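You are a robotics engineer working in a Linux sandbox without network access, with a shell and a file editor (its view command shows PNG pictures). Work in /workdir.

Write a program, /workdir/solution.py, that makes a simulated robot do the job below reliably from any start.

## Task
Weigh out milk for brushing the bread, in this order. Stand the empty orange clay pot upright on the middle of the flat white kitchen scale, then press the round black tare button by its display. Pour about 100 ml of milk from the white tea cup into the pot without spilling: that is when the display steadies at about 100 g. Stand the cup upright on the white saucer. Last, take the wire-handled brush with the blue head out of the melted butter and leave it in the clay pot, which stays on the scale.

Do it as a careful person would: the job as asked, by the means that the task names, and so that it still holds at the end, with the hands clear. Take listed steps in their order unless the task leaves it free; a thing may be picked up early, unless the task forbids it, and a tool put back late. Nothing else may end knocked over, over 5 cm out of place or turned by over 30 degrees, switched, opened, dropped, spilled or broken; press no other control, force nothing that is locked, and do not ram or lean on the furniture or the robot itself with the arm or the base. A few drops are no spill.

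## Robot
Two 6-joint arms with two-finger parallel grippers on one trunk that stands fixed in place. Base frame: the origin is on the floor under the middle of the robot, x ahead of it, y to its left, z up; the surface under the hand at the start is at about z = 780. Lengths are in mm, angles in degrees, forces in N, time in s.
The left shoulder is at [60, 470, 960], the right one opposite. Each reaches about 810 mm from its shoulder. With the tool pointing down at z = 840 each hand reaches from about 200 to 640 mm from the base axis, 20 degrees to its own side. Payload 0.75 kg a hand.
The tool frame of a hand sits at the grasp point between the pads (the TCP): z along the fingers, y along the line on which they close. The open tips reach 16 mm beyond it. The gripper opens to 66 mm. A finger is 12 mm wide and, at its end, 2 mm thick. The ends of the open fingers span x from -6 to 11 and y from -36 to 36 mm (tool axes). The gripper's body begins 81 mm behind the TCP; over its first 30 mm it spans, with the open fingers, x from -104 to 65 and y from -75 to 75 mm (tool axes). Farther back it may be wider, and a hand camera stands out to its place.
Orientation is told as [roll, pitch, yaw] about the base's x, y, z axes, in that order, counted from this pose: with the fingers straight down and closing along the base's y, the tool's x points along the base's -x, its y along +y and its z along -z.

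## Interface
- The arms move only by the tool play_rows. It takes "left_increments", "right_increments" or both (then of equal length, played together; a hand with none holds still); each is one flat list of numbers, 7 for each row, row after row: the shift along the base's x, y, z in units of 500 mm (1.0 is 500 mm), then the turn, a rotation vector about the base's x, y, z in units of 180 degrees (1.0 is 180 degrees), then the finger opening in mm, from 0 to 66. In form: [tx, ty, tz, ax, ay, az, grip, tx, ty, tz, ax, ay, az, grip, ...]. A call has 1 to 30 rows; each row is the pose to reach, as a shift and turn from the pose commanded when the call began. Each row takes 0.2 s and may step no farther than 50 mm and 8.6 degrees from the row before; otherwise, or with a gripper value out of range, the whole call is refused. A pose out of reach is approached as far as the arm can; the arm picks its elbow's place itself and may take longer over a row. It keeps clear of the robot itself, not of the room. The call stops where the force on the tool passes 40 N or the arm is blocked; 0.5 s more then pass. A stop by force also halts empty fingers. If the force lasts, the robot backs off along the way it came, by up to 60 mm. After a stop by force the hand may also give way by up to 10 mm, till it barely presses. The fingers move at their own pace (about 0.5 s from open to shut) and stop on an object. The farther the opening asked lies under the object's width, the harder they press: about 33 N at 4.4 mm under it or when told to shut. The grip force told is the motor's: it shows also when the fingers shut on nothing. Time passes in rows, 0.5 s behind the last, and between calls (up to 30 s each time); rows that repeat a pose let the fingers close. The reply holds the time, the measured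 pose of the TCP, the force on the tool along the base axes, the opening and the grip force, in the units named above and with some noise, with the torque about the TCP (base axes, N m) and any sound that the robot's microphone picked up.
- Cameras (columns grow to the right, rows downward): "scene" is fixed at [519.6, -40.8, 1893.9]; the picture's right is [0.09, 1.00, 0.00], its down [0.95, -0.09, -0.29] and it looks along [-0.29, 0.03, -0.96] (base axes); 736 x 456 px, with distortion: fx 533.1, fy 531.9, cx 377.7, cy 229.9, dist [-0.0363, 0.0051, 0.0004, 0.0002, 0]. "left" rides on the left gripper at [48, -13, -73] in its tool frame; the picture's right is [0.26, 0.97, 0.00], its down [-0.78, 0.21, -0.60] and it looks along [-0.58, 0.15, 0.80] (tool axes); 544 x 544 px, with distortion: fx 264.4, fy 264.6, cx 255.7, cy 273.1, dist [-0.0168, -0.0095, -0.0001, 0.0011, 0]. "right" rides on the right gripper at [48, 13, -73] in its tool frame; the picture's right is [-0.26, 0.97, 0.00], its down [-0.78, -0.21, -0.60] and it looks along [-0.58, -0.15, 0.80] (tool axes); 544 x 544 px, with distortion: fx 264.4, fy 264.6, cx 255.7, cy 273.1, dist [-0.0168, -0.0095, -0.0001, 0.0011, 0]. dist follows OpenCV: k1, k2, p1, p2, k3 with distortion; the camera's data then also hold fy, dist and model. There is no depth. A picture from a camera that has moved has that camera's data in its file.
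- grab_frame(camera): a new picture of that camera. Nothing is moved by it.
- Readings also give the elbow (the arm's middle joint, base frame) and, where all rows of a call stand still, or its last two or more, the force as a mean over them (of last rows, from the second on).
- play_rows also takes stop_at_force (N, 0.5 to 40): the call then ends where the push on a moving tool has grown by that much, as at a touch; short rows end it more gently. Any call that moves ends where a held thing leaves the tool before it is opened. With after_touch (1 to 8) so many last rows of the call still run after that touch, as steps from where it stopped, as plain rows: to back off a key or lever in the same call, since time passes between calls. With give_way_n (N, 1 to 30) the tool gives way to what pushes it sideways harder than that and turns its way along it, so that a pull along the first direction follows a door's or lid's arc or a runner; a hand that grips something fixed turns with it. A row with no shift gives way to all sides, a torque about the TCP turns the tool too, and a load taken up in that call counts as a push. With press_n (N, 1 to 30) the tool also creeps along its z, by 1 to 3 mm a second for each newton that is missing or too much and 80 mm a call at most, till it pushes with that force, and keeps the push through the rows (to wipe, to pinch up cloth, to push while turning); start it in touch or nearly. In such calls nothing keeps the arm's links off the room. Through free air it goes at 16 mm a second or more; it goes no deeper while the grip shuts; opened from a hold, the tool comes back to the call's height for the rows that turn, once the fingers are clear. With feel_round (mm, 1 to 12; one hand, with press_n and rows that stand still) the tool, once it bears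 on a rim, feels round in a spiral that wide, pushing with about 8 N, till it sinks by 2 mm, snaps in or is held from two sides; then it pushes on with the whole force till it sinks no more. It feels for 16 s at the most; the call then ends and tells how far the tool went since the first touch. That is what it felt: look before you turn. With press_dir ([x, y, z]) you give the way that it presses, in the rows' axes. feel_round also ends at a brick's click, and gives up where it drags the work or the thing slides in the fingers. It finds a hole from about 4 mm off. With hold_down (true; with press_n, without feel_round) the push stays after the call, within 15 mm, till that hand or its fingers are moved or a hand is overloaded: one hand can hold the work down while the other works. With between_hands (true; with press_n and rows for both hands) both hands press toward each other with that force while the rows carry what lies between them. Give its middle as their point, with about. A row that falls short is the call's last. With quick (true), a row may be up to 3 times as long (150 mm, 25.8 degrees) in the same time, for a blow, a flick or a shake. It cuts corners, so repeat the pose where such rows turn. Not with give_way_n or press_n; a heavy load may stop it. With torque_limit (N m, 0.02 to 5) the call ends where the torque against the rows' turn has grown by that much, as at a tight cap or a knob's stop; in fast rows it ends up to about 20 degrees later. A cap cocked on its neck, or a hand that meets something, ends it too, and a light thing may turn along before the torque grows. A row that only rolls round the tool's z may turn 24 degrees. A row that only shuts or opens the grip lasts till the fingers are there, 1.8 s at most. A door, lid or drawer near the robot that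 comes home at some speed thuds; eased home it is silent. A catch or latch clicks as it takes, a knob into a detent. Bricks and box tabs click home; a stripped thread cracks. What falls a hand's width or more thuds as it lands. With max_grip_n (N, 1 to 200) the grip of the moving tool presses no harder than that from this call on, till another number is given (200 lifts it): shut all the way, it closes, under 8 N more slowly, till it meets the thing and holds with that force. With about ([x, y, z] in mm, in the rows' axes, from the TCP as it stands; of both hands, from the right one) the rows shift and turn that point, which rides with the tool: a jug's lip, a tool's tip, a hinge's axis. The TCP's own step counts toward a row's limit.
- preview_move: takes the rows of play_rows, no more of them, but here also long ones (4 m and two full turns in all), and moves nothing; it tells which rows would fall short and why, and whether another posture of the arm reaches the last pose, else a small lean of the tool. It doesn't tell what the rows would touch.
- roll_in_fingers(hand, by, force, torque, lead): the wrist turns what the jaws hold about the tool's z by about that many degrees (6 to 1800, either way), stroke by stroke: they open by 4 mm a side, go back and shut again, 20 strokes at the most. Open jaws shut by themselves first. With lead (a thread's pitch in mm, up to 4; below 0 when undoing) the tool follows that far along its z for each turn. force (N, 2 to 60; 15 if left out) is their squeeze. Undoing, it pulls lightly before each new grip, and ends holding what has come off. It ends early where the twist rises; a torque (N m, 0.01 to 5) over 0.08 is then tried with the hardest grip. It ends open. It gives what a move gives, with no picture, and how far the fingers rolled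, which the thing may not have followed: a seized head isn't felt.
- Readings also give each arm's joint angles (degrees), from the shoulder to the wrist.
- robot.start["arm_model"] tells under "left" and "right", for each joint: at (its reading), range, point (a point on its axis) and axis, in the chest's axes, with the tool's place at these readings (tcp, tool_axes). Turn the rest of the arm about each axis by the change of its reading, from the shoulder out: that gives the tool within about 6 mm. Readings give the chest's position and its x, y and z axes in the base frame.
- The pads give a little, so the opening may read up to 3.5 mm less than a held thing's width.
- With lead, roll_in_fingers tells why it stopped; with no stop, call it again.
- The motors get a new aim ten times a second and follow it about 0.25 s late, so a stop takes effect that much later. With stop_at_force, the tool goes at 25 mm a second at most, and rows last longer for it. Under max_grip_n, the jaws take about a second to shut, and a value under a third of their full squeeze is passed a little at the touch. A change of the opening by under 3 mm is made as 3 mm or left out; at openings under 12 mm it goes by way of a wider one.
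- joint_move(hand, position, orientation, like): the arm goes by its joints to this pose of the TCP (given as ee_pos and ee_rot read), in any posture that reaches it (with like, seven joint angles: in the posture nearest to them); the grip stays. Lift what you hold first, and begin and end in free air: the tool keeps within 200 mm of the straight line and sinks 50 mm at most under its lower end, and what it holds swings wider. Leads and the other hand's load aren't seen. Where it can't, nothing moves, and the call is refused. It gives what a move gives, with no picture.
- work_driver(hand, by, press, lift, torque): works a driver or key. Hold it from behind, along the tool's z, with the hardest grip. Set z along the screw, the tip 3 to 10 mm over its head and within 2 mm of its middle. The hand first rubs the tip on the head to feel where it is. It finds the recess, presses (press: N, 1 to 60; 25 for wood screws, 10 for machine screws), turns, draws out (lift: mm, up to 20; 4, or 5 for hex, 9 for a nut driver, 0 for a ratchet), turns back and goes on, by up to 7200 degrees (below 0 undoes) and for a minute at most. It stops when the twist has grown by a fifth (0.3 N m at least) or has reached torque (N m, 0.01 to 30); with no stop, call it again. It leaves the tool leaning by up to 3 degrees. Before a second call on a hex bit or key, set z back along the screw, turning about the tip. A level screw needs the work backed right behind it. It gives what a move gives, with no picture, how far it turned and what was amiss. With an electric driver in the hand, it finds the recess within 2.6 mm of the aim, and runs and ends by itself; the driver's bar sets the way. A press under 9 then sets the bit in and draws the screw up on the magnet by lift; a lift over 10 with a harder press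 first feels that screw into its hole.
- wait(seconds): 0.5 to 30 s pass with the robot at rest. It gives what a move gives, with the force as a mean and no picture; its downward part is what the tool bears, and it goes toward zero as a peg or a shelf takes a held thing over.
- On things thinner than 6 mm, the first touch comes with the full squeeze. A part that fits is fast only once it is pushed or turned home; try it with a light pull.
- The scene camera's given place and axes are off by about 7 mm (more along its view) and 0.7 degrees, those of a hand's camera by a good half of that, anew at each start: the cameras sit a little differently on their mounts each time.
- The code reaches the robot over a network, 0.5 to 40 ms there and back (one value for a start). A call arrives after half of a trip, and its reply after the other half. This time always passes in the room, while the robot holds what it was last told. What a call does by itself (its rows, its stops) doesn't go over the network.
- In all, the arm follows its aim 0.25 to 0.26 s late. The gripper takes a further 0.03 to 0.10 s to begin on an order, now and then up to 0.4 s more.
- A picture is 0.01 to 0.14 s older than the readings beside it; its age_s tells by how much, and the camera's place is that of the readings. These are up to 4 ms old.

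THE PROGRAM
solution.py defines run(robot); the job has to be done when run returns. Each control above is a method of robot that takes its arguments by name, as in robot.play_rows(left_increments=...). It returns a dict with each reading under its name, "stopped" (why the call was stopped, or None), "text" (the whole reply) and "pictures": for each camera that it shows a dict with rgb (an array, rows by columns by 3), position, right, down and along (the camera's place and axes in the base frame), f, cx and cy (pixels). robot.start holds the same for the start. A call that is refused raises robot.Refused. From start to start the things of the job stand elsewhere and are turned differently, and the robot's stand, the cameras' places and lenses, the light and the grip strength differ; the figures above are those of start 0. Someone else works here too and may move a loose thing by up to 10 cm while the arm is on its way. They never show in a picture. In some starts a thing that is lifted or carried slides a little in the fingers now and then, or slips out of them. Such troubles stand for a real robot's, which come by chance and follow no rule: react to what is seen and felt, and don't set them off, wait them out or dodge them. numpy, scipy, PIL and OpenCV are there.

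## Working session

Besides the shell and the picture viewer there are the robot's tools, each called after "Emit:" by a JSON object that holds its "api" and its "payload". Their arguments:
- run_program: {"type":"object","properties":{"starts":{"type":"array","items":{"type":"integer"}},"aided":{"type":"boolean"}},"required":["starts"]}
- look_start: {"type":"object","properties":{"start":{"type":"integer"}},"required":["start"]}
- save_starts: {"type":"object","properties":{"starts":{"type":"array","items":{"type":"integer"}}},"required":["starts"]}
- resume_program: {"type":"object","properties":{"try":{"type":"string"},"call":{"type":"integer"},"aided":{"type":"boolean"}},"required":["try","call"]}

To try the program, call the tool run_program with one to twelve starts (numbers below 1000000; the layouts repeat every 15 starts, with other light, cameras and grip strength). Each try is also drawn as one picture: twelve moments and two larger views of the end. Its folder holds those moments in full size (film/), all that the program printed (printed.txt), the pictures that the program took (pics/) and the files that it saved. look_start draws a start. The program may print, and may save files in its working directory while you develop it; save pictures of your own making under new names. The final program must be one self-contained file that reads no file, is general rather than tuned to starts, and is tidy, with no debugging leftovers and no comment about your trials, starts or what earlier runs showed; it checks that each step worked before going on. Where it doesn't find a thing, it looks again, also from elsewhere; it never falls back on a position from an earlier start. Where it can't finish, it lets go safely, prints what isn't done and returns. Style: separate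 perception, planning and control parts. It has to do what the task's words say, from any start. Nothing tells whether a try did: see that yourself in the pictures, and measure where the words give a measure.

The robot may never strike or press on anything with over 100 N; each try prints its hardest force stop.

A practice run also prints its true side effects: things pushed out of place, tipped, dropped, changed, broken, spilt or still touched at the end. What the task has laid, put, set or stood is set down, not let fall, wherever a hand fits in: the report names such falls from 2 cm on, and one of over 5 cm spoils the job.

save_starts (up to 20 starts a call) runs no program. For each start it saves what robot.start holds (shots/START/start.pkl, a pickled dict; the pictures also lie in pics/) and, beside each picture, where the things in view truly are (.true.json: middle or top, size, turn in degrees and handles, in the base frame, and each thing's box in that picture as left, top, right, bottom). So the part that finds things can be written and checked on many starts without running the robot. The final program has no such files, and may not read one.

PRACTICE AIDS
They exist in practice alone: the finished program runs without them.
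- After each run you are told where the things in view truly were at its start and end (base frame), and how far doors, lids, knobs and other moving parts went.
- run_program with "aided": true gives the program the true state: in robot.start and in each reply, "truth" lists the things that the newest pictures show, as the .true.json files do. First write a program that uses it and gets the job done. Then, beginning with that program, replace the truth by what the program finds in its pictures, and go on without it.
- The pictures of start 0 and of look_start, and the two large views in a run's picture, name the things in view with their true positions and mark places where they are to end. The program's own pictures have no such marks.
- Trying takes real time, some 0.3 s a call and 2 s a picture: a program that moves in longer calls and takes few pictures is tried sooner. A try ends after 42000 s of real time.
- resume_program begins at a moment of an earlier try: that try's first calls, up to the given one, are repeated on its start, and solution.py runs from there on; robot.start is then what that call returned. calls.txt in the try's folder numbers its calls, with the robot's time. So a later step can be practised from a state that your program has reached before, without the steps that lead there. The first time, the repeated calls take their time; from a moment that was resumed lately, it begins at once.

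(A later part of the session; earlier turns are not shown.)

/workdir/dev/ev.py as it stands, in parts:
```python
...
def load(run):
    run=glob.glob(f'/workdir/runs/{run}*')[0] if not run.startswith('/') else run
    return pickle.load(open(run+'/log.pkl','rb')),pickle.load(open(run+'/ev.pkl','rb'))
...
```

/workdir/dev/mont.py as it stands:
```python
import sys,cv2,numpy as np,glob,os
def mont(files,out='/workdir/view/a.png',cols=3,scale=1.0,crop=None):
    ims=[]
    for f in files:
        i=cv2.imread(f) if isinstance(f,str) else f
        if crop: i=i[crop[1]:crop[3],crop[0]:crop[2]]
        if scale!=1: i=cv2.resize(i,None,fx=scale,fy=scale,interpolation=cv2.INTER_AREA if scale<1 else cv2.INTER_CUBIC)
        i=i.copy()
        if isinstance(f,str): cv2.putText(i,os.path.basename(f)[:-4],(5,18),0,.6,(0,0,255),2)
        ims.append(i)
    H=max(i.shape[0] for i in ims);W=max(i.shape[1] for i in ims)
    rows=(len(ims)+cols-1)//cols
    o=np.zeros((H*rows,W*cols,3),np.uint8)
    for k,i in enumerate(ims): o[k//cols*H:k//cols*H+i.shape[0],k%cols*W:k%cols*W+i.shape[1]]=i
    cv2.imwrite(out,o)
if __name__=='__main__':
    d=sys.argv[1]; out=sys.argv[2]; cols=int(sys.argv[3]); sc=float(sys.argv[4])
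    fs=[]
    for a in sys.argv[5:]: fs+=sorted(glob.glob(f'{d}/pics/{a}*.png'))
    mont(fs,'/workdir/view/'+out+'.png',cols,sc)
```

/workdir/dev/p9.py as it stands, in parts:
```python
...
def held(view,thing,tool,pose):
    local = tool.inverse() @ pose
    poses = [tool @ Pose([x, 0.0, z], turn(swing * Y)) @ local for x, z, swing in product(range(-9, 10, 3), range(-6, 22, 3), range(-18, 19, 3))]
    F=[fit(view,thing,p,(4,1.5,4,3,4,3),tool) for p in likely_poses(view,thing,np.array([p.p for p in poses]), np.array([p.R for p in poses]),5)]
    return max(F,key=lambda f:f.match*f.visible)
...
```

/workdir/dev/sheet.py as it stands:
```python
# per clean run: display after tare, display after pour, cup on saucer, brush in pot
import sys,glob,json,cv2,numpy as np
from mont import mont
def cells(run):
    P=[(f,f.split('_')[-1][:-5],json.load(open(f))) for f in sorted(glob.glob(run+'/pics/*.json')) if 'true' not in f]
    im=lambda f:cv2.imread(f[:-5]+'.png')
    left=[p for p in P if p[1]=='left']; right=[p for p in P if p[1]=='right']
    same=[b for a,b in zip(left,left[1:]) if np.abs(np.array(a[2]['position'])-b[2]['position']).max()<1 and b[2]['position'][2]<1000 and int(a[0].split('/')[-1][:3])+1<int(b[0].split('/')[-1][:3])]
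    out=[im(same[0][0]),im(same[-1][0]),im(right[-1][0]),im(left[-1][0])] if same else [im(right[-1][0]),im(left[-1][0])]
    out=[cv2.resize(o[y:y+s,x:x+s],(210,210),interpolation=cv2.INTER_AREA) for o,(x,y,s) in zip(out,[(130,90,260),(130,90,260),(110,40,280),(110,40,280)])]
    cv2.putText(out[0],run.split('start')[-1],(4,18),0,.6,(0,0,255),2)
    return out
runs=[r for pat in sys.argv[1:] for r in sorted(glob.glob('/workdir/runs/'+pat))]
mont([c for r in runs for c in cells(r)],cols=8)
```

View /workdir/view/a.png

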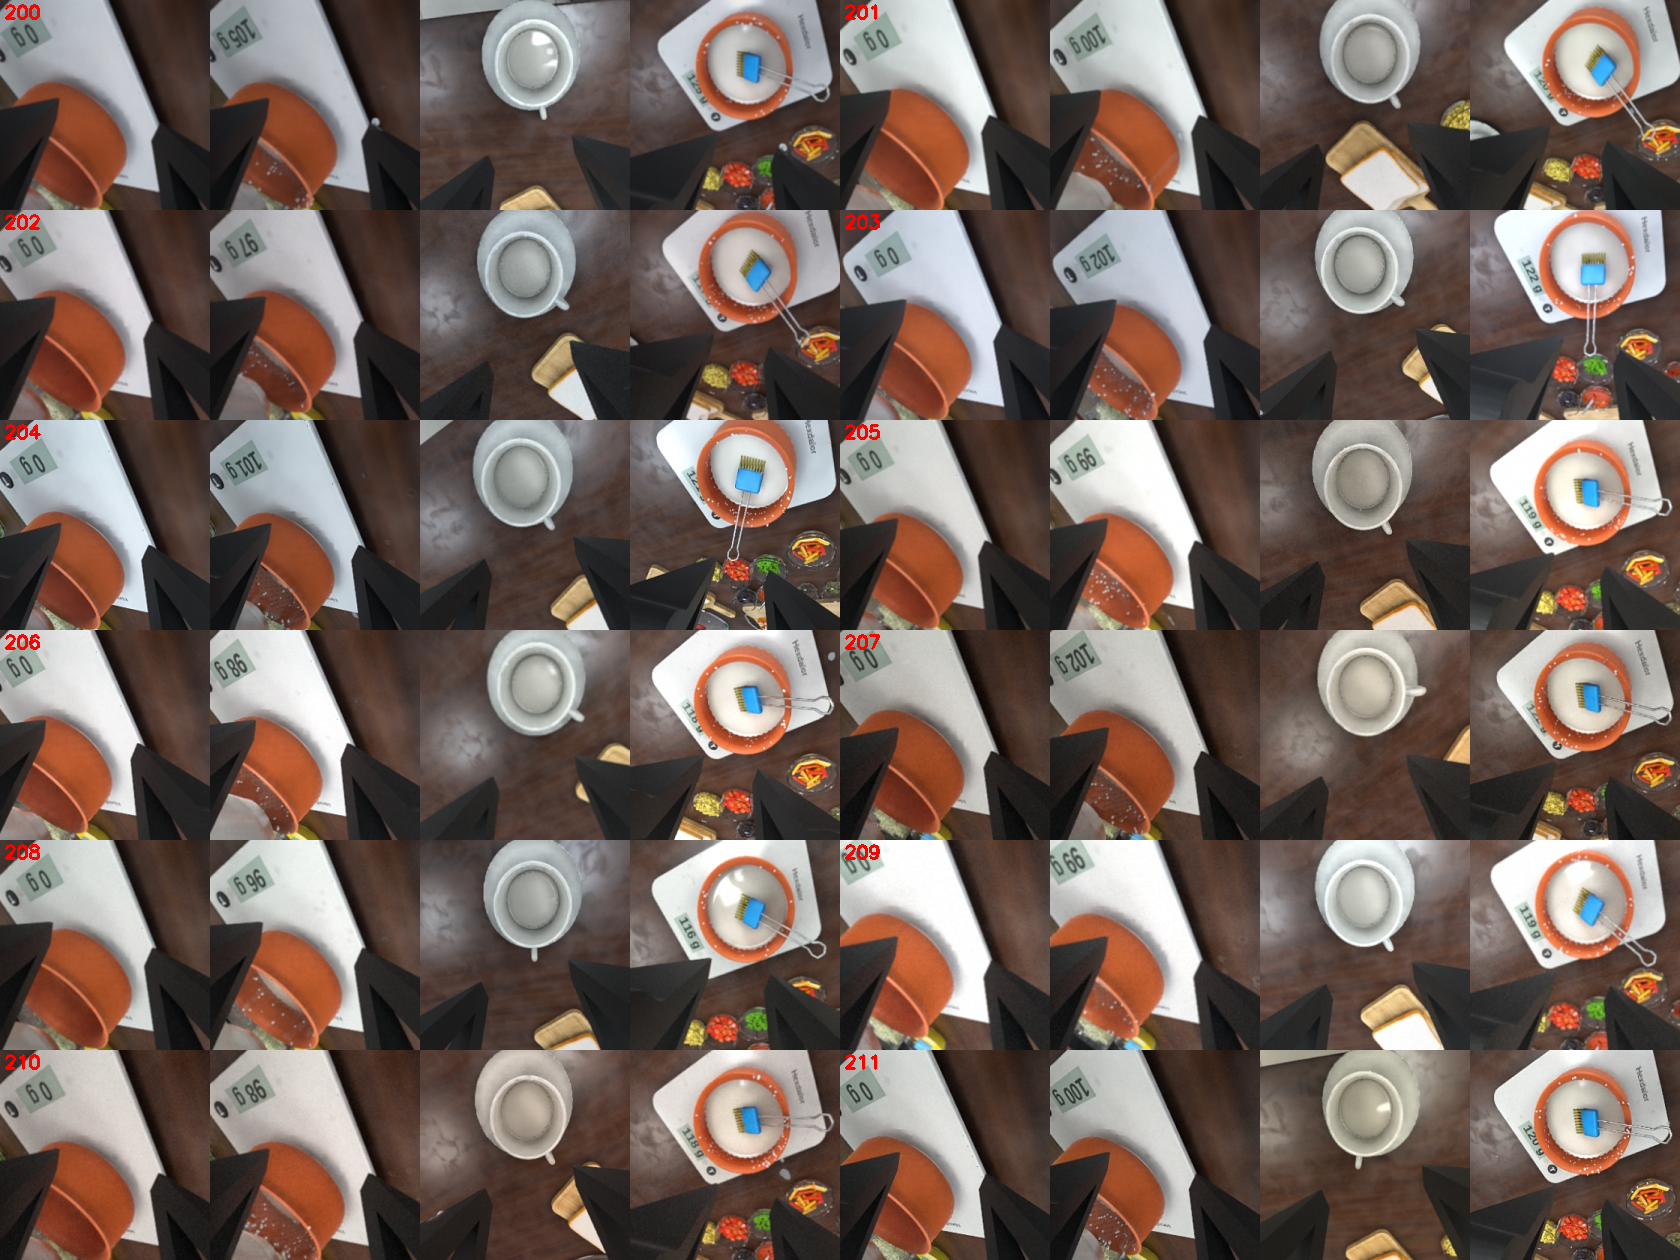

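Emit:
{"api": "run_program", "payload": {"starts": [212,213,214,215,216,217,218,219,220,221,222,223]}}

```text
start 212: the program ran to its end; ended at 419 s after 249 calls; force stops 0; side effects: none; picture: runs/048_start212/film.png
truly, at the start (base frame, mm): clay pot middle [299.0, 198.0, 812.0], turned 174.0 degrees; kitchen scale pan top [360.0, 18.0, 798.0], turned 0.0 degrees; kitchen scale tare button middle [415.0, -86.0, 799.0], slid to -0.0 (shut 0.0, open 2.0); tea cup middle [351.0, -190.0, 823.0], turned 150.0 degrees; saucer top [393.0, -371.0, 784.0], turned 108.0 degrees; basting brush middle [509.0, 250.0, 831.0], turned 44.0 degrees; kitchen scale middle [360.0, 0.0, 789.0], turned 0.0 degrees; melted butter bowl middle [480.0, 220.0, 802.0], turned -90.0 degrees; bell pepper strip middle [504.0, 58.0, 811.0], turned 83.0 degrees; bell pepper strip middle [512.0, 75.0, 808.0], turned 56.0 degrees; bell pepper strip middle [511.0, 63.0, 803.0], turned -111.0 degrees; bell pepper strip middle [518.0, 57.0, 805.0], turned 66.0 degrees; bell pepper strip middle [513.0, 36.0, 805.0], turned -47.0 degrees; bell pepper strip middle [532.0, 62.0, 809.0], turned -106.0 degrees; bell pepper strip middle [521.0, 46.0, 800.0], turned 109.0 degrees; bell pepper strip middle [539.0, 75.0, 804.0], turned -176.0 degrees
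truly, at the end (base frame, mm): clay pot middle [360.0, 12.0, 830.0], turned 173.0 degrees; kitchen scale pan top [360.0, 18.0, 798.0], turned 0.0 degrees; kitchen scale tare button middle [415.0, -86.0, 799.0], slid to -0.0 (shut 0.0, open 2.0); tea cup middle [415.0, -362.0, 827.0], turned 31.0 degrees; saucer top [393.0, -371.0, 784.0], turned 108.0 degrees; basting brush middle [370.0, 49.0, 851.0], turned 78.0 degrees; saucer middle [393.0, -371.0, 788.0], turned 108.0 degrees
truly, parts that move: kitchen scale tare button slides from 0 (shut) to 2 (open) mm: -0 at the start, -0 to 2 on the way, -0 at the end
Trying again: the cup slid far in the fingers.
Trying again: the cup slid far in the fingers.
The display steadied at 98 g.

start 213: the program ran to its end; ended at 373 s after 222 calls; force stops 0; side effects: none; picture: runs/048_start213/film.png
truly, at the start (base frame, mm): clay pot middle [300.0, 185.0, 812.0], turned 29.0 degrees; kitchen scale pan top [360.0, -32.0, 798.0], turned 0.0 degrees; kitchen scale tare button middle [415.0, -136.0, 799.0], slid to -0.0 (shut 0.0, open 2.0); tea cup middle [279.0, -240.0, 823.0], turned -174.0 degrees; saucer top [383.0, -470.0, 784.0], turned 91.0 degrees; basting brush middle [509.0, 200.0, 831.0], turned 44.0 degrees; kitchen scale middle [360.0, -50.0, 789.0], turned 0.0 degrees; melted butter bowl middle [480.0, 170.0, 802.0], turned -90.0 degrees; bell pepper strip middle [504.0, 8.0, 811.0], turned 83.0 degrees; bell pepper strip middle [512.0, 25.0, 808.0], turned 56.0 degrees; bell pepper strip middle [511.0, 13.0, 803.0], turned -111.0 degrees; bell pepper strip middle [518.0, 8.0, 805.0], turned 66.0 degrees; bell pepper strip middle [513.0, -14.0, 805.0], turned -47.0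 degrees; bell pepper strip middle [532.0, 12.0, 809.0], turned -106.0 degrees; bell pepper strip middle [539.0, 25.0, 804.0], turned -176.0 degrees; bell pepper strip middle [521.0, -4.0, 800.0], turned 109.0 degrees
truly, at the end (base frame, mm): clay pot middle [367.0, -32.0, 830.0], turned 31.0 degrees; kitchen scale pan top [360.0, -32.0, 798.0], turned 0.0 degrees; kitchen scale tare button middle [415.0, -136.0, 799.0], slid to -0.0 (shut 0.0, open 2.0); tea cup middle [362.0, -470.0, 827.0], turned 179.0 degrees; saucer top [383.0, -470.0, 784.0], turned 91.0 degrees; basting brush middle [393.0, -3.0, 852.0], turned 37.0 degrees; saucer middle [383.0, -470.0, 788.0], turned 91.0 degrees; bread slice middle [626.0, -426.0, 813.0]
truly, parts that move: kitchen scale tare button slides from 0 (shut) to 2 (open) mm: -0 at the start, -0 to 2 on the way, -0 at the end
The display steadied at 95 g.
Trying again: the saucer isn't seen past the cup.

start 214: the program ran to its end; ended at 290 s after 177 calls; force stops 0; side effects: none; picture: runs/048_start214/film.png
truly, at the start (base frame, mm): clay pot middle [344.0, 230.0, 812.0], turned 173.0 degrees; kitchen scale pan top [360.0, 18.0, 798.0], turned 0.0 degrees; kitchen scale tare button middle [415.0, -86.0, 799.0], slid to -0.0 (shut 0.0, open 2.0); tea cup middle [266.0, -193.0, 823.0], turned -3.0 degrees; saucer top [265.0, -472.0, 784.0], turned 21.0 degrees; basting brush middle [509.0, 250.0, 831.0], turned 44.0 degrees; kitchen scale middle [360.0, 0.0, 789.0], turned 0.0 degrees; melted butter bowl middle [480.0, 220.0, 802.0], turned -90.0 degrees; bell pepper strip middle [504.0, 58.0, 811.0], turned 83.0 degrees; bell pepper strip middle [512.0, 75.0, 808.0], turned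 56.0 degrees; bell pepper strip middle [518.0, 57.0, 805.0], turned 66.0 degrees; bell pepper strip middle [513.0, 36.0, 805.0], turned -47.0 degrees; bell pepper strip middle [532.0, 62.0, 809.0], turned -106.0 degrees; bell pepper strip middle [521.0, 46.0, 800.0], turned 109.0 degrees; bell pepper strip middle [539.0, 75.0, 804.0], turned -176.0 degrees; bell pepper strip middle [537.0, 51.0, 804.0], turned -173.0 degrees
truly, at the end (base frame, mm): clay pot middle [365.0, 13.0, 830.0], turned 171.0 degrees; kitchen scale pan top [360.0, 18.0, 798.0], turned 0.0 degrees; kitchen scale tare button middle [415.0, -86.0, 799.0], slid to -0.0 (shut 0.0, open 2.0); tea cup middle [278.0, -472.0, 827.0], turned 7.0 degrees; saucer top [265.0, -472.0, 784.0], turned 21.0 degrees; basting brush middle [380.0, 50.0, 851.0], turned 70.0 degrees; saucer middle [265.0, -472.0, 788.0], turned 21.0 degrees
truly, parts that move: kitchen scale tare button slides from 0 (shut) to 2 (open) mm: -0 at the start, -0 to 2 on the way, -0 at the end
The display steadied at 97 g.

start 215: the program ran to its end; ended at 287 s after 176 calls; force stops 0; side effects: none; picture: runs/048_start215/film.png
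truly, at the start (base frame, mm): clay pot middle [301.0, 193.0, 812.0], turned -90.0 degrees; kitchen scale pan top [360.0, 18.0, 798.0], turned 0.0 degrees; kitchen scale tare button middle [415.0, -86.0, 799.0], slid to -0.0 (shut 0.0, open 2.0); tea cup middle [394.0, -196.0, 823.0], turned -5.0 degrees; saucer top [264.0, -372.0, 784.0], turned 8.0 degrees; basting brush middle [509.0, 250.0, 831.0], turned 44.0 degrees; kitchen scale middle [360.0, 0.0, 789.0], turned 0.0 degrees; bell pepper strip middle [513.0, 36.0, 805.0], turned -47.0 degrees; bell pepper strip middle [504.0, 58.0, 811.0], turned 83.0 degrees; parsley sprig middle [548.0, -40.0, 794.0], turned -103.0 degrees; parsley sprig middle [555.0, -56.0, 796.0], turned -53.0 degrees; bell pepper strip middle [521.0, 46.0, 800.0], turned 109.0 degrees; parsley sprig middle [567.0, -49.0, 802.0], turned -27.0 degrees; bell pepper strip middle [518.0, 58.0, 805.0], turned 66.0 degrees; bell pepper strip middle [511.0, 63.0, 803.0], turned -111.0 degrees; parsley sprig middle [555.0, -36.0, 793.0], turned -105.0 degrees
truly, at the end (base frame, mm): clay pot middle [358.0, 13.0, 830.0], turned -93.0 degrees; kitchen scale pan top [360.0, 18.0, 798.0], turned 0.0 degrees; kitchen scale tare button middle [415.0, -86.0, 799.0], slid to -0.0 (shut 0.0, open 2.0); tea cup middle [281.0, -371.0, 827.0], turned 4.0 degrees; saucer top [264.0, -372.0, 784.0], turned 8.0 degrees; basting brush middle [375.0, 46.0, 851.0], turned 60.0 degrees; saucer middle [264.0, -372.0, 788.0], turned 8.0 degrees
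truly, parts that move: kitchen scale tare button slides from 0 (shut) to 2 (open) mm: -0 at the start, -0 to 2 on the way, -0 at the end
The display steadied at 101 g.

start 216: the program ran to its end; ended at 302 s after 184 calls; force stops 0; side effects: none; picture: runs/048_start216/film.png
truly, at the start (base frame, mm): clay pot middle [307.0, 181.0, 812.0], turned 65.0 degrees; kitchen scale pan top [360.0, -32.0, 798.0], turned 0.0 degrees; kitchen scale tare button middle [415.0, -136.0, 799.0], slid to -0.0 (shut 0.0, open 2.0); tea cup middle [250.0, -236.0, 823.0], turned -13.0 degrees; saucer top [405.0, -383.0, 784.0], turned 1.0 degrees; basting brush middle [509.0, 200.0, 831.0], turned 44.0 degrees; kitchen scale middle [360.0, -50.0, 789.0], turned 0.0 degrees; melted butter bowl middle [480.0, 170.0, 802.0], turned -90.0 degrees; bell pepper strip middle [504.0, 8.0, 811.0], turned 83.0 degrees; bell pepper strip middle [513.0, -14.0, 805.0], turned -47.0 degrees; bell pepper strip middle [518.0, 8.0, 805.0], turned 66.0 degrees; bell pepper strip middle [532.0, 12.0, 809.0], turned -106.0 degrees; parsley sprig middle [555.0, -106.0, 796.0], turned -53.0 degrees; bell pepper strip middle [547.0, -20.0, 802.0], turned 28.0 degrees; parsley sprig middle [555.0, -86.0, 793.0], turned -105.0 degrees; bell pepper bowl middle [535.0, 5.0, 799.0], turned -90.0 degrees
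truly, at the end (base frame, mm): clay pot middle [359.0, -33.0, 830.0], turned 61.0 degrees; kitchen scale pan top [360.0, -32.0, 798.0], turned 0.0 degrees; kitchen scale tare button middle [415.0, -136.0, 799.0], slid to -0.0 (shut 0.0, open 2.0); tea cup middle [425.0, -379.0, 827.0], turned 18.0 degrees; saucer top [405.0, -383.0, 784.0], turned 1.0 degrees; basting brush middle [365.0, 5.0, 851.0], turned 78.0 degrees; saucer middle [405.0, -383.0, 788.0], turned 1.0 degrees; bread slice middle [626.0, -426.0, 813.0]
truly, parts that move: kitchen scale tare button slides from 0 (shut) to 2 (open) mm: -0 at the start, -0 to 2 on the way, -0 at the end
The display steadied at 98 g.

start 217: the program ran to its end; ended at 288 s after 177 calls; force stops 0; side effects: none; picture: runs/048_start217/film.png
truly, at the start (base frame, mm): clay pot middle [276.0, 179.0, 812.0], turned -151.0 degrees; kitchen scale pan top [360.0, -32.0, 798.0], turned 0.0 degrees; kitchen scale tare button middle [415.0, -136.0, 799.0], slid to -0.0 (shut 0.0, open 2.0); tea cup middle [307.0, -257.0, 823.0], turned 13.0 degrees; saucer top [380.0, -444.0, 784.0], turned -136.0 degrees; basting brush middle [509.0, 200.0, 831.0], turned 44.0 degrees; kitchen scale middle [360.0, -50.0, 789.0], turned 0.0 degrees; melted butter bowl middle [480.0, 170.0, 802.0], turned -90.0 degrees; parsley sprig middle [555.0, -107.0, 796.0], turned -53.0 degrees; parsley sprig middle [567.0, -99.0, 802.0], turned -27.0 degrees; parsley sprig middle [555.0, -87.0, 793.0], turned -105.0 degrees; bell pepper strip middle [547.0, -20.0, 802.0], turned 28.0 degrees; parsley sprig middle [566.0, -74.0, 797.0], turned -170.0 degrees; parsley bowl middle [571.0, -93.0, 799.0], turned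 -90.0 degrees; parsley sprig middle [577.0, -115.0, 798.0], turned 14.0 degrees; bell pepper bowl middle [535.0, 4.0, 799.0], turned -90.0 degrees
truly, at the end (base frame, mm): clay pot middle [360.0, -38.0, 830.0], turned -148.0 degrees; kitchen scale pan top [360.0, -32.0, 798.0], turned 0.0 degrees; kitchen scale tare button middle [415.0, -136.0, 799.0], slid to -0.0 (shut 0.0, open 2.0); tea cup middle [396.0, -441.0, 827.0], turned 25.0 degrees; saucer top [380.0, -444.0, 784.0], turned -136.0 degrees; basting brush middle [397.0, -18.0, 853.0], turned 29.0 degrees; saucer middle [380.0, -444.0, 788.0], turned -136.0 degrees
truly, parts that move: kitchen scale tare button slides from 0 (shut) to 2 (open) mm: -0 at the start, -0 to 2 on the way, -0 at the end
The display steadied at 98 g.

start 218: the program ran to its end; ended at 283 s after 174 calls; force stops 0; side effects: none; picture: runs/048_start218/film.png
truly, at the start (base frame, mm): clay pot middle [346.0, 249.0, 812.0], turned -59.0 degrees; kitchen scale pan top [410.0, 18.0, 798.0], turned 0.0 degrees; kitchen scale tare button middle [465.0, -86.0, 799.0], slid to -0.0 (shut 0.0, open 2.0); tea cup middle [384.0, -179.0, 823.0], turned 170.0 degrees; saucer top [408.0, -448.0, 784.0], turned -58.0 degrees; basting brush middle [559.0, 250.0, 831.0], turned 44.0 degrees; kitchen scale middle [410.0, 0.0, 789.0], turned 0.0 degrees; bell pepper strip middle [554.0, 58.0, 811.0], turned 83.0 degrees; bell pepper strip middle [563.0, 36.0, 805.0], turned -47.0 degrees; bell pepper strip middle [586.0, 42.0, 801.0], turned 20.0 degrees; bell pepper strip middle [587.0, 51.0, 804.0], turned -173.0 degrees; parsley sprig middle [605.0, -56.0, 796.0], turned -53.0 degrees; bell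 pepper strip middle [597.0, 30.0, 802.0], turned 28.0 degrees; bell pepper bowl middle [585.0, 55.0, 799.0], turned -90.0 degrees; melted butter bowl middle [530.0, 220.0, 802.0], turned -90.0 degrees; bell pepper strip middle [598.0, 54.0, 809.0], turned -63.0 degrees
truly, at the end (base frame, mm): clay pot middle [411.0, 13.0, 830.0], turned -60.0 degrees; kitchen scale pan top [410.0, 18.0, 798.0], turned 0.0 degrees; kitchen scale tare button middle [465.0, -86.0, 799.0], slid to -0.0 (shut 0.0, open 2.0); tea cup middle [425.0, -446.0, 827.0], turned 23.0 degrees; saucer top [408.0, -448.0, 784.0], turned -58.0 degrees; basting brush middle [449.0, 16.0, 851.0], turned -5.0 degrees; saucer middle [408.0, -448.0, 788.0], turned -58.0 degrees
truly, parts that move: kitchen scale tare button slides from 0 (shut) to 2 (open) mm: -0 at the start, -0 to 2 on the way, -0 at the end
The display steadied at 103 g.

start 219: the program ran to its end; ended at 302 s after 188 calls; force stops 0; side effects: none; picture: runs/048_start219/film.png
truly, at the start (base frame, mm): clay pot middle [343.0, 259.0, 812.0], turned -110.0 degrees; kitchen scale pan top [410.0, -32.0, 798.0], turned 0.0 degrees; kitchen scale tare button middle [465.0, -136.0, 799.0], slid to -0.0 (shut 0.0, open 2.0); tea cup middle [371.0, -226.0, 823.0], turned -12.0 degrees; saucer top [348.0, -450.0, 784.0], turned -138.0 degrees; basting brush middle [559.0, 200.0, 831.0], turned 44.0 degrees; kitchen scale middle [410.0, -50.0, 789.0], turned 0.0 degrees; melted butter bowl middle [530.0, 170.0, 802.0], turned -90.0 degrees; bell pepper strip middle [554.0, 8.0, 811.0], turned 83.0 degrees; bell pepper strip middle [563.0, -14.0, 805.0], turned -47.0 degrees; bell pepper strip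 middle [562.0, 25.0, 808.0], turned 56.0 degrees; bell pepper strip middle [561.0, 13.0, 803.0], turned -111.0 degrees; bell pepper strip middle [568.0, 8.0, 805.0], turned 66.0 degrees; bell pepper strip middle [582.0, 12.0, 809.0], turned -106.0 degrees; bell pepper strip middle [586.0, -8.0, 801.0], turned 20.0 degrees; bell pepper strip middle [589.0, 25.0, 804.0], turned -176.0 degrees
truly, at the end (base frame, mm): clay pot middle [401.0, -35.0, 830.0], turned -135.0 degrees; kitchen scale pan top [410.0, -32.0, 798.0], turned 0.0 degrees; kitchen scale tare button middle [465.0, -136.0, 799.0], slid to -0.0 (shut 0.0, open 2.0); tea cup middle [359.0, -452.0, 827.0], turned 18.0 degrees; saucer top [348.0, -450.0, 784.0], turned -138.0 degrees; basting brush middle [441.0, -33.0, 852.0], turned -1.0 degrees; saucer middle [348.0, -450.0, 788.0], turned -138.0 degrees
truly, parts that move: kitchen scale tare button slides from 0 (shut) to 2 (open) mm: -0 at the start, -0 to 2 on the way, -0 at the end
The display steadied at 107 g.

start 220: the program ran to its end; ended at 292 s after 176 calls; force stops 0; side effects: none; picture: runs/048_start220/film.png
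truly, at the start (base frame, mm): clay pot middle [262.0, 251.0, 812.0], turned 54.0 degrees; kitchen scale pan top [360.0, 18.0, 798.0], turned 0.0 degrees; kitchen scale tare button middle [415.0, -86.0, 799.0], slid to -0.0 (shut 0.0, open 2.0); tea cup middle [372.0, -198.0, 823.0], turned -76.0 degrees; saucer top [309.0, -394.0, 784.0], turned -84.0 degrees; basting brush middle [509.0, 250.0, 831.0], turned 44.0 degrees; kitchen scale middle [360.0, 0.0, 789.0], turned 0.0 degrees; melted butter bowl middle [480.0, 220.0, 802.0], turned -90.0 degrees; bell pepper strip middle [504.0, 58.0, 811.0], turned 83.0 degrees; bell pepper strip middle [513.0, 36.0, 805.0], turned -47.0 degrees; bell pepper strip middle [511.0, 63.0, 803.0], turned -111.0 degrees; bell pepper strip middle [518.0, 58.0, 805.0], turned 66.0 degrees; bell pepper strip middle [512.0, 75.0, 808.0], turned 56.0 degrees; bell pepper strip middle [521.0, 46.0, 800.0], turned 109.0 degrees; parsley sprig middle [548.0, -40.0, 794.0], turned -103.0 degrees; bell pepper strip middle [532.0, 62.0, 809.0], turned -106.0 degrees
truly, at the end (base frame, mm): clay pot middle [362.0, 15.0, 830.0], turned 59.0 degrees; kitchen scale pan top [360.0, 18.0, 798.0], turned 0.0 degrees; kitchen scale tare button middle [415.0, -86.0, 799.0], slid to -0.0 (shut 0.0, open 2.0); tea cup middle [332.0, -395.0, 827.0], turned 12.0 degrees; saucer top [309.0, -394.0, 784.0], turned -84.0 degrees; basting brush middle [375.0, 51.0, 851.0], turned 70.0 degrees; saucer middle [309.0, -394.0, 788.0], turned -84.0 degrees
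truly, parts that move: kitchen scale tare button slides from 0 (shut) to 2 (open) mm: -0 at the start, -0 to 2 on the way, -0 at the end
The display steadied at 98 g.

start 221: the program ran to its end; ended at 304 s after 182 calls; force stops 0; side effects: none; picture: runs/048_start221/film.png
truly, at the start (base frame, mm): clay pot middle [340.0, 267.0, 812.0], turned 155.0 degrees; kitchen scale pan top [360.0, -32.0, 798.0], turned 0.0 degrees; kitchen scale tare button middle [415.0, -136.0, 799.0], slid to -0.0 (shut 0.0, open 2.0); tea cup middle [396.0, -247.0, 823.0], turned -13.0 degrees; saucer top [360.0, -489.0, 784.0], turned -80.0 degrees; basting brush middle [509.0, 200.0, 831.0], turned 44.0 degrees; kitchen scale middle [360.0, -50.0, 789.0], turned 0.0 degrees; melted butter bowl middle [480.0, 170.0, 802.0], turned -90.0 degrees; bell pepper strip middle [504.0, 8.0, 811.0], turned 83.0 degrees; bell pepper strip middle [513.0, -14.0, 805.0], turned -47.0 degrees; bell pepper strip middle [512.0, 25.0, 808.0], turned 56.0 degrees; bell pepper strip middle [518.0, 7.0, 805.0], turned 66.0 degrees; bell pepper strip middle [521.0, -4.0, 800.0], turned 109.0 degrees; bell pepper strip middle [532.0, 12.0, 809.0], turned -106.0 degrees; bell pepper strip middle [536.0, -8.0, 801.0], turned 20.0 degrees; bell pepper strip middle [537.0, 1.0, 804.0], turned -173.0 degrees
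truly, at the end (base frame, mm): clay pot middle [359.0, -37.0, 830.0], turned 158.0 degrees; kitchen scale pan top [360.0, -32.0, 798.0], turned 0.0 degrees; kitchen scale tare button middle [415.0, -136.0, 799.0], slid to -0.0 (shut 0.0, open 2.0); tea cup middle [369.0, -486.0, 827.0], turned 25.0 degrees; basting brush middle [355.0, 0.0, 850.0], turned 100.0 degrees; saucer middle [360.0, -489.0, 788.0], turned -80.0 degrees
truly, parts that move: kitchen scale tare button slides from 0 (shut) to 2 (open) mm: -0 at the start, -0 to 2 on the way, -0 at the end
The display steadied at 100 g.

start 222: the program ran to its end; ended at 303 s after 182 calls; force stops 0; side effects: none; picture: runs/048_start222/film.png
truly, at the start (base frame, mm): clay pot middle [276.0, 223.0, 812.0], turned 47.0 degrees; kitchen scale pan top [360.0, -32.0, 798.0], turned 0.0 degrees; kitchen scale tare button middle [415.0, -136.0, 799.0], slid to -0.0 (shut 0.0, open 2.0); tea cup middle [274.0, -255.0, 823.0], turned -119.0 degrees; saucer top [353.0, -517.0, 784.0], turned -46.0 degrees; basting brush middle [509.0, 200.0, 831.0], turned 44.0 degrees; kitchen scale middle [360.0, -50.0, 789.0], turned 0.0 degrees; melted butter bowl middle [480.0, 170.0, 802.0], turned -90.0 degrees; parsley sprig middle [548.0, -90.0, 794.0], turned -103.0 degrees; parsley sprig middle [555.0, -106.0, 796.0], turned -53.0 degrees; parsley sprig middle [555.0, -86.0, 793.0], turned -105.0 degrees; bell pepper strip middle [547.0, -20.0, 802.0], turned 28.0 degrees; parsley sprig middle [567.0, -99.0, 802.0], turned -27.0 degrees; bell pepper bowl middle [535.0, 5.0, 799.0], turned -90.0 degrees; parsley sprig middle [566.0, -74.0, 797.0], turned -170.0 degrees; parsley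 bowl middle [571.0, -93.0, 799.0], turned -90.0 degrees
truly, at the end (base frame, mm): clay pot middle [362.0, -36.0, 830.0], turned 52.0 degrees; kitchen scale pan top [360.0, -32.0, 798.0], turned 0.0 degrees; kitchen scale tare button middle [415.0, -136.0, 799.0], slid to -0.0 (shut 0.0, open 2.0); tea cup middle [366.0, -504.0, 827.0], turned 55.0 degrees; saucer top [353.0, -517.0, 784.0], turned -46.0 degrees; basting brush middle [370.0, 0.0, 850.0], turned 79.0 degrees; saucer middle [353.0, -517.0, 788.0], turned -46.0 degrees; bread slice middle [626.0, -426.0, 813.0]
truly, parts that move: kitchen scale tare button slides from 0 (shut) to 2 (open) mm: -0 at the start, -0 to 2 on the way, -0 at the end
The display steadied at 101 g.

start 223: the program ran to its end; ended at 299 s after 182 calls; force stops 0; side effects: none; picture: runs/048_start223/film.png
truly, at the start (base frame, mm): clay pot middle [302.0, 316.0, 812.0], turned -29.0 degrees; kitchen scale pan top [360.0, 68.0, 798.0], turned 0.0 degrees; kitchen scale tare button middle [415.0, -36.0, 799.0], slid to -0.0 (shut 0.0, open 2.0); tea cup middle [338.0, -147.0, 823.0], turned -89.0 degrees; saucer top [294.0, -381.0, 784.0], turned 44.0 degrees; basting brush middle [510.0, 300.0, 831.0], turned 44.0 degrees; kitchen scale middle [360.0, 50.0, 789.0], turned 0.0 degrees; melted butter bowl middle [480.0, 270.0, 802.0], turned -90.0 degrees; bell pepper strip middle [504.0, 108.0, 811.0], turned 83.0 degrees; bell pepper strip middle [513.0, 86.0, 805.0], turned -47.0 degrees; bell pepper strip middle [518.0, 107.0, 805.0], turned 66.0 degrees; bell pepper strip middle [521.0, 96.0, 800.0], turned 109.0 degrees; bell pepper strip middle [512.0, 125.0, 808.0], turned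 56.0 degrees; parsley sprig middle [548.0, 10.0, 794.0], turned -103.0 degrees; parsley sprig middle [555.0, -7.0, 796.0], turned -53.0 degrees; bell pepper strip middle [532.0, 112.0, 809.0], turned -106.0 degrees
truly, at the end (base frame, mm): clay pot middle [360.0, 66.0, 830.0], turned -25.0 degrees; kitchen scale pan top [360.0, 68.0, 798.0], turned 0.0 degrees; kitchen scale tare button middle [415.0, -36.0, 799.0], slid to -0.0 (shut 0.0, open 2.0); tea cup middle [314.0, -383.0, 827.0], turned -8.0 degrees; saucer top [294.0, -381.0, 784.0], turned 44.0 degrees; basting brush middle [391.0, 91.0, 852.0], turned 36.0 degrees; saucer middle [294.0, -381.0, 788.0], turned 44.0 degrees; melted butter bowl middle [480.0, 270.0, 802.0], turned -90.0 degrees
truly, parts that move: kitchen scale tare button slides from 0 (shut) to 2 (open) mm: -0 at the start, -0 to 2 on the way, -0 at the end
The display steadied at 96 g.
```

```bash
cd /workdir/dev && python sheet.py '048*' && cp ../view/a.png ../view/sheet048.png && md5sum ../solution.py && ls ../runs/048_start213/pics | grep png | tr '\n' ' ' | sed 's/.png//g'
```

```text
8596dade51a5955b5869bbf567903516  ../solution.py
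000_left 000_right 000_scene 004_scene 007_right 010_right 016_left 019_left 023_left 027_left 029_left 033_left 035_left 037_left 040_left 042_left 046_left 057_right 059_right 061_right 077_right 080_right 082_right 086_right 088_right 091_right 094_right 096_right 098_right 101_right 103_right 110_left 111_left 114_left 115_right 117_left 119_left 122_left 124_left 126_right 129_right 131_right 133_right 135_right 136_right 139_right 140_right 142_right 143_right 145_right 147_right 149_right 152_right 154_right 156_right 159_right 170_right 171_right 173_right 176_right 179_right 181_right 186_right 188_right 190_right 192_right 194_right 197_right 201_right 209_right 210_right 213_left 214_left 216_left 217_left 221_left 223_left 228_left 230_left 233_left 235_left 237_left 238_left 240_left 245_left 255_left 256_left 
```

View /workdir/view/sheet048.png

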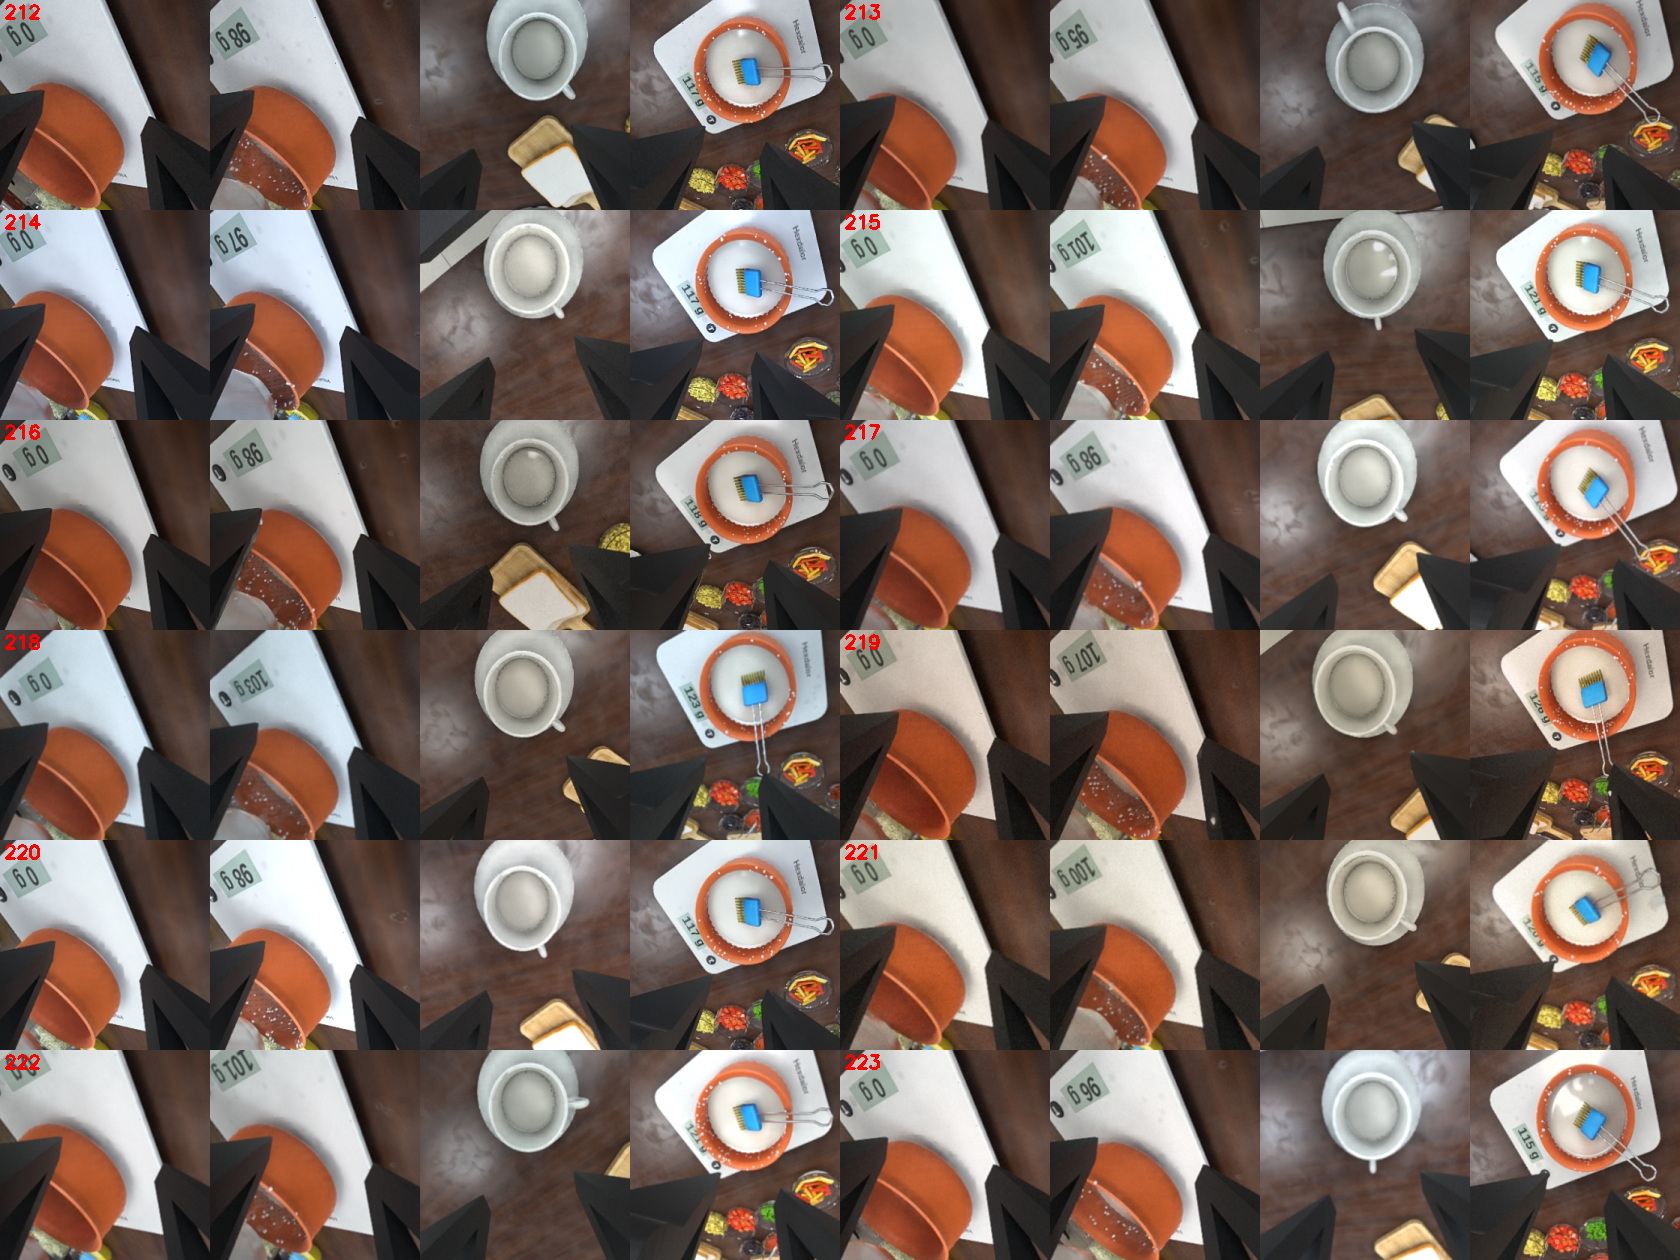

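```bash
cd /workdir/dev && python mont.py ../runs/048_start213 b 3 0.7 136_ 140_ 143_ && python - <<'E'
import re,numpy as np
pot={200:(358,9,360,18),201:(360,-36,360,-32),202:(359,-41,360,-32),203:(415,13,410,18),204:(412,-37,410,-32),205:(362,18,360,18),206:(367,-37,360,-32),207:(360,-38,360,-32),208:(360,65,360,68),209:(364,61,360,68),210:(360,14,360,18),211:(363,9,360,18),
212:(360,12,360,18),213:(367,-32,360,-32),214:(365,13,360,18),215:(358,13,360,18),216:(359,-33,360,-32),217:(360,-38,360,-32),218:(411,13,410,18),219:(401,-35,410,-32),220:(362,15,360,18),221:(359,-37,360,-32),222:(362,-36,360,-32),223:(360,66,360,68)}
print('max pot offset',max(np.hypot(a-c,b-d) for a,b,c,d in pot.values()))
E
cat ../runs/04[78]*/printed.txt | sort | uniq -c
```

```text
max pot offset 9.486832980505138
      3 The display steadied at 100 g.
      3 The display steadied at 101 g.
      2 The display steadied at 102 g.
      1 The display steadied at 103 g.
      1 The display steadied at 105 g.
      1 The display steadied at 107 g.
      1 The display steadied at 95 g.
      2 The display steadied at 96 g.
      2 The display steadied at 97 g.
      6 The display steadied at 98 g.
      2 The display steadied at 99 g.
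      2 Trying again: the cup slid far in the fingers.
      1 Trying again: the pot slid far in the fingers.
      1 Trying again: the saucer isn't seen past the cup.
```

View /workdir/view/b.png

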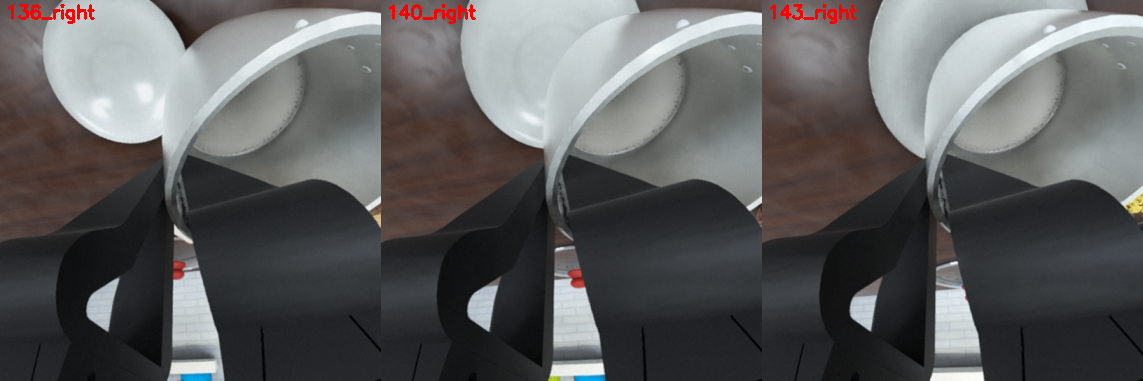

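```bash
cd /workdir/dev && cat > moved.py <<'E'
import pickle,glob,numpy as np
n=0
for run in sorted(glob.glob('/workdir/runs/0[1-4]*')):
    if int(run.split('/')[-1][:3]) not in (18,19,20,21,41,43,46): continue
    try: L=pickle.load(open(run+'/log.pkl','rb'))
    except Exception: continue
    n+=1; last={}; w={'left':66,'right':66}; held={}
    for i,(c,a,d) in enumerate(L):
        for h in w: w[h]=d.get(h+'_grip_width',w[h])
        for name,h in(('clay pot','left'),('tea cup','right'),('basting brush','left'),('saucer','right')):
            if w[h]<15 and name!='saucer': held[name]=True
        for t in d.get('truth',[]) or []:
            name=t['name']
            if name in('clay pot','tea cup','basting brush','saucer','kitchen scale') and 'centre' in t:
                p=np.array(t['centre'])
                if name in last and not held.get(name) and np.linalg.norm(p-last[name])>20: print(run.split('/')[-1],i,name,last[name],p)
                last[name]=p; held[name]=name in held and w['right' if name=='tea cup' else 'left']<15
print(n,'runs')
E
python moved.py | tail -20; cd .. && md5sum solution.py runs/048_start223/solution.py
```

```text
018_start12 20 clay pot [276. 223. 812.] [314. 176. 812.]
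021_start102 20 clay pot [276. 223. 812.] [296. 179. 812.]
021_start102 22 clay pot [296. 179. 812.] [313. 142. 812.]
041_start113 20 clay pot [346. 249. 812.] [388. 206. 812.]
041_start117 20 clay pot [276. 223. 812.] [293. 168. 812.]
041_start117 22 clay pot [293. 168. 812.] [299. 147. 812.]
041_start118 20 clay pot [302. 316. 812.] [281. 259. 812.]
041_start118 22 clay pot [280. 257. 812.] [273. 238. 812.]
043_start114 20 clay pot [343. 259. 812.] [364. 204. 812.]
50 runs
8596dade51a5955b5869bbf567903516  solution.py
8596dade51a5955b5869bbf567903516  runs/048_start223/solution.py
```

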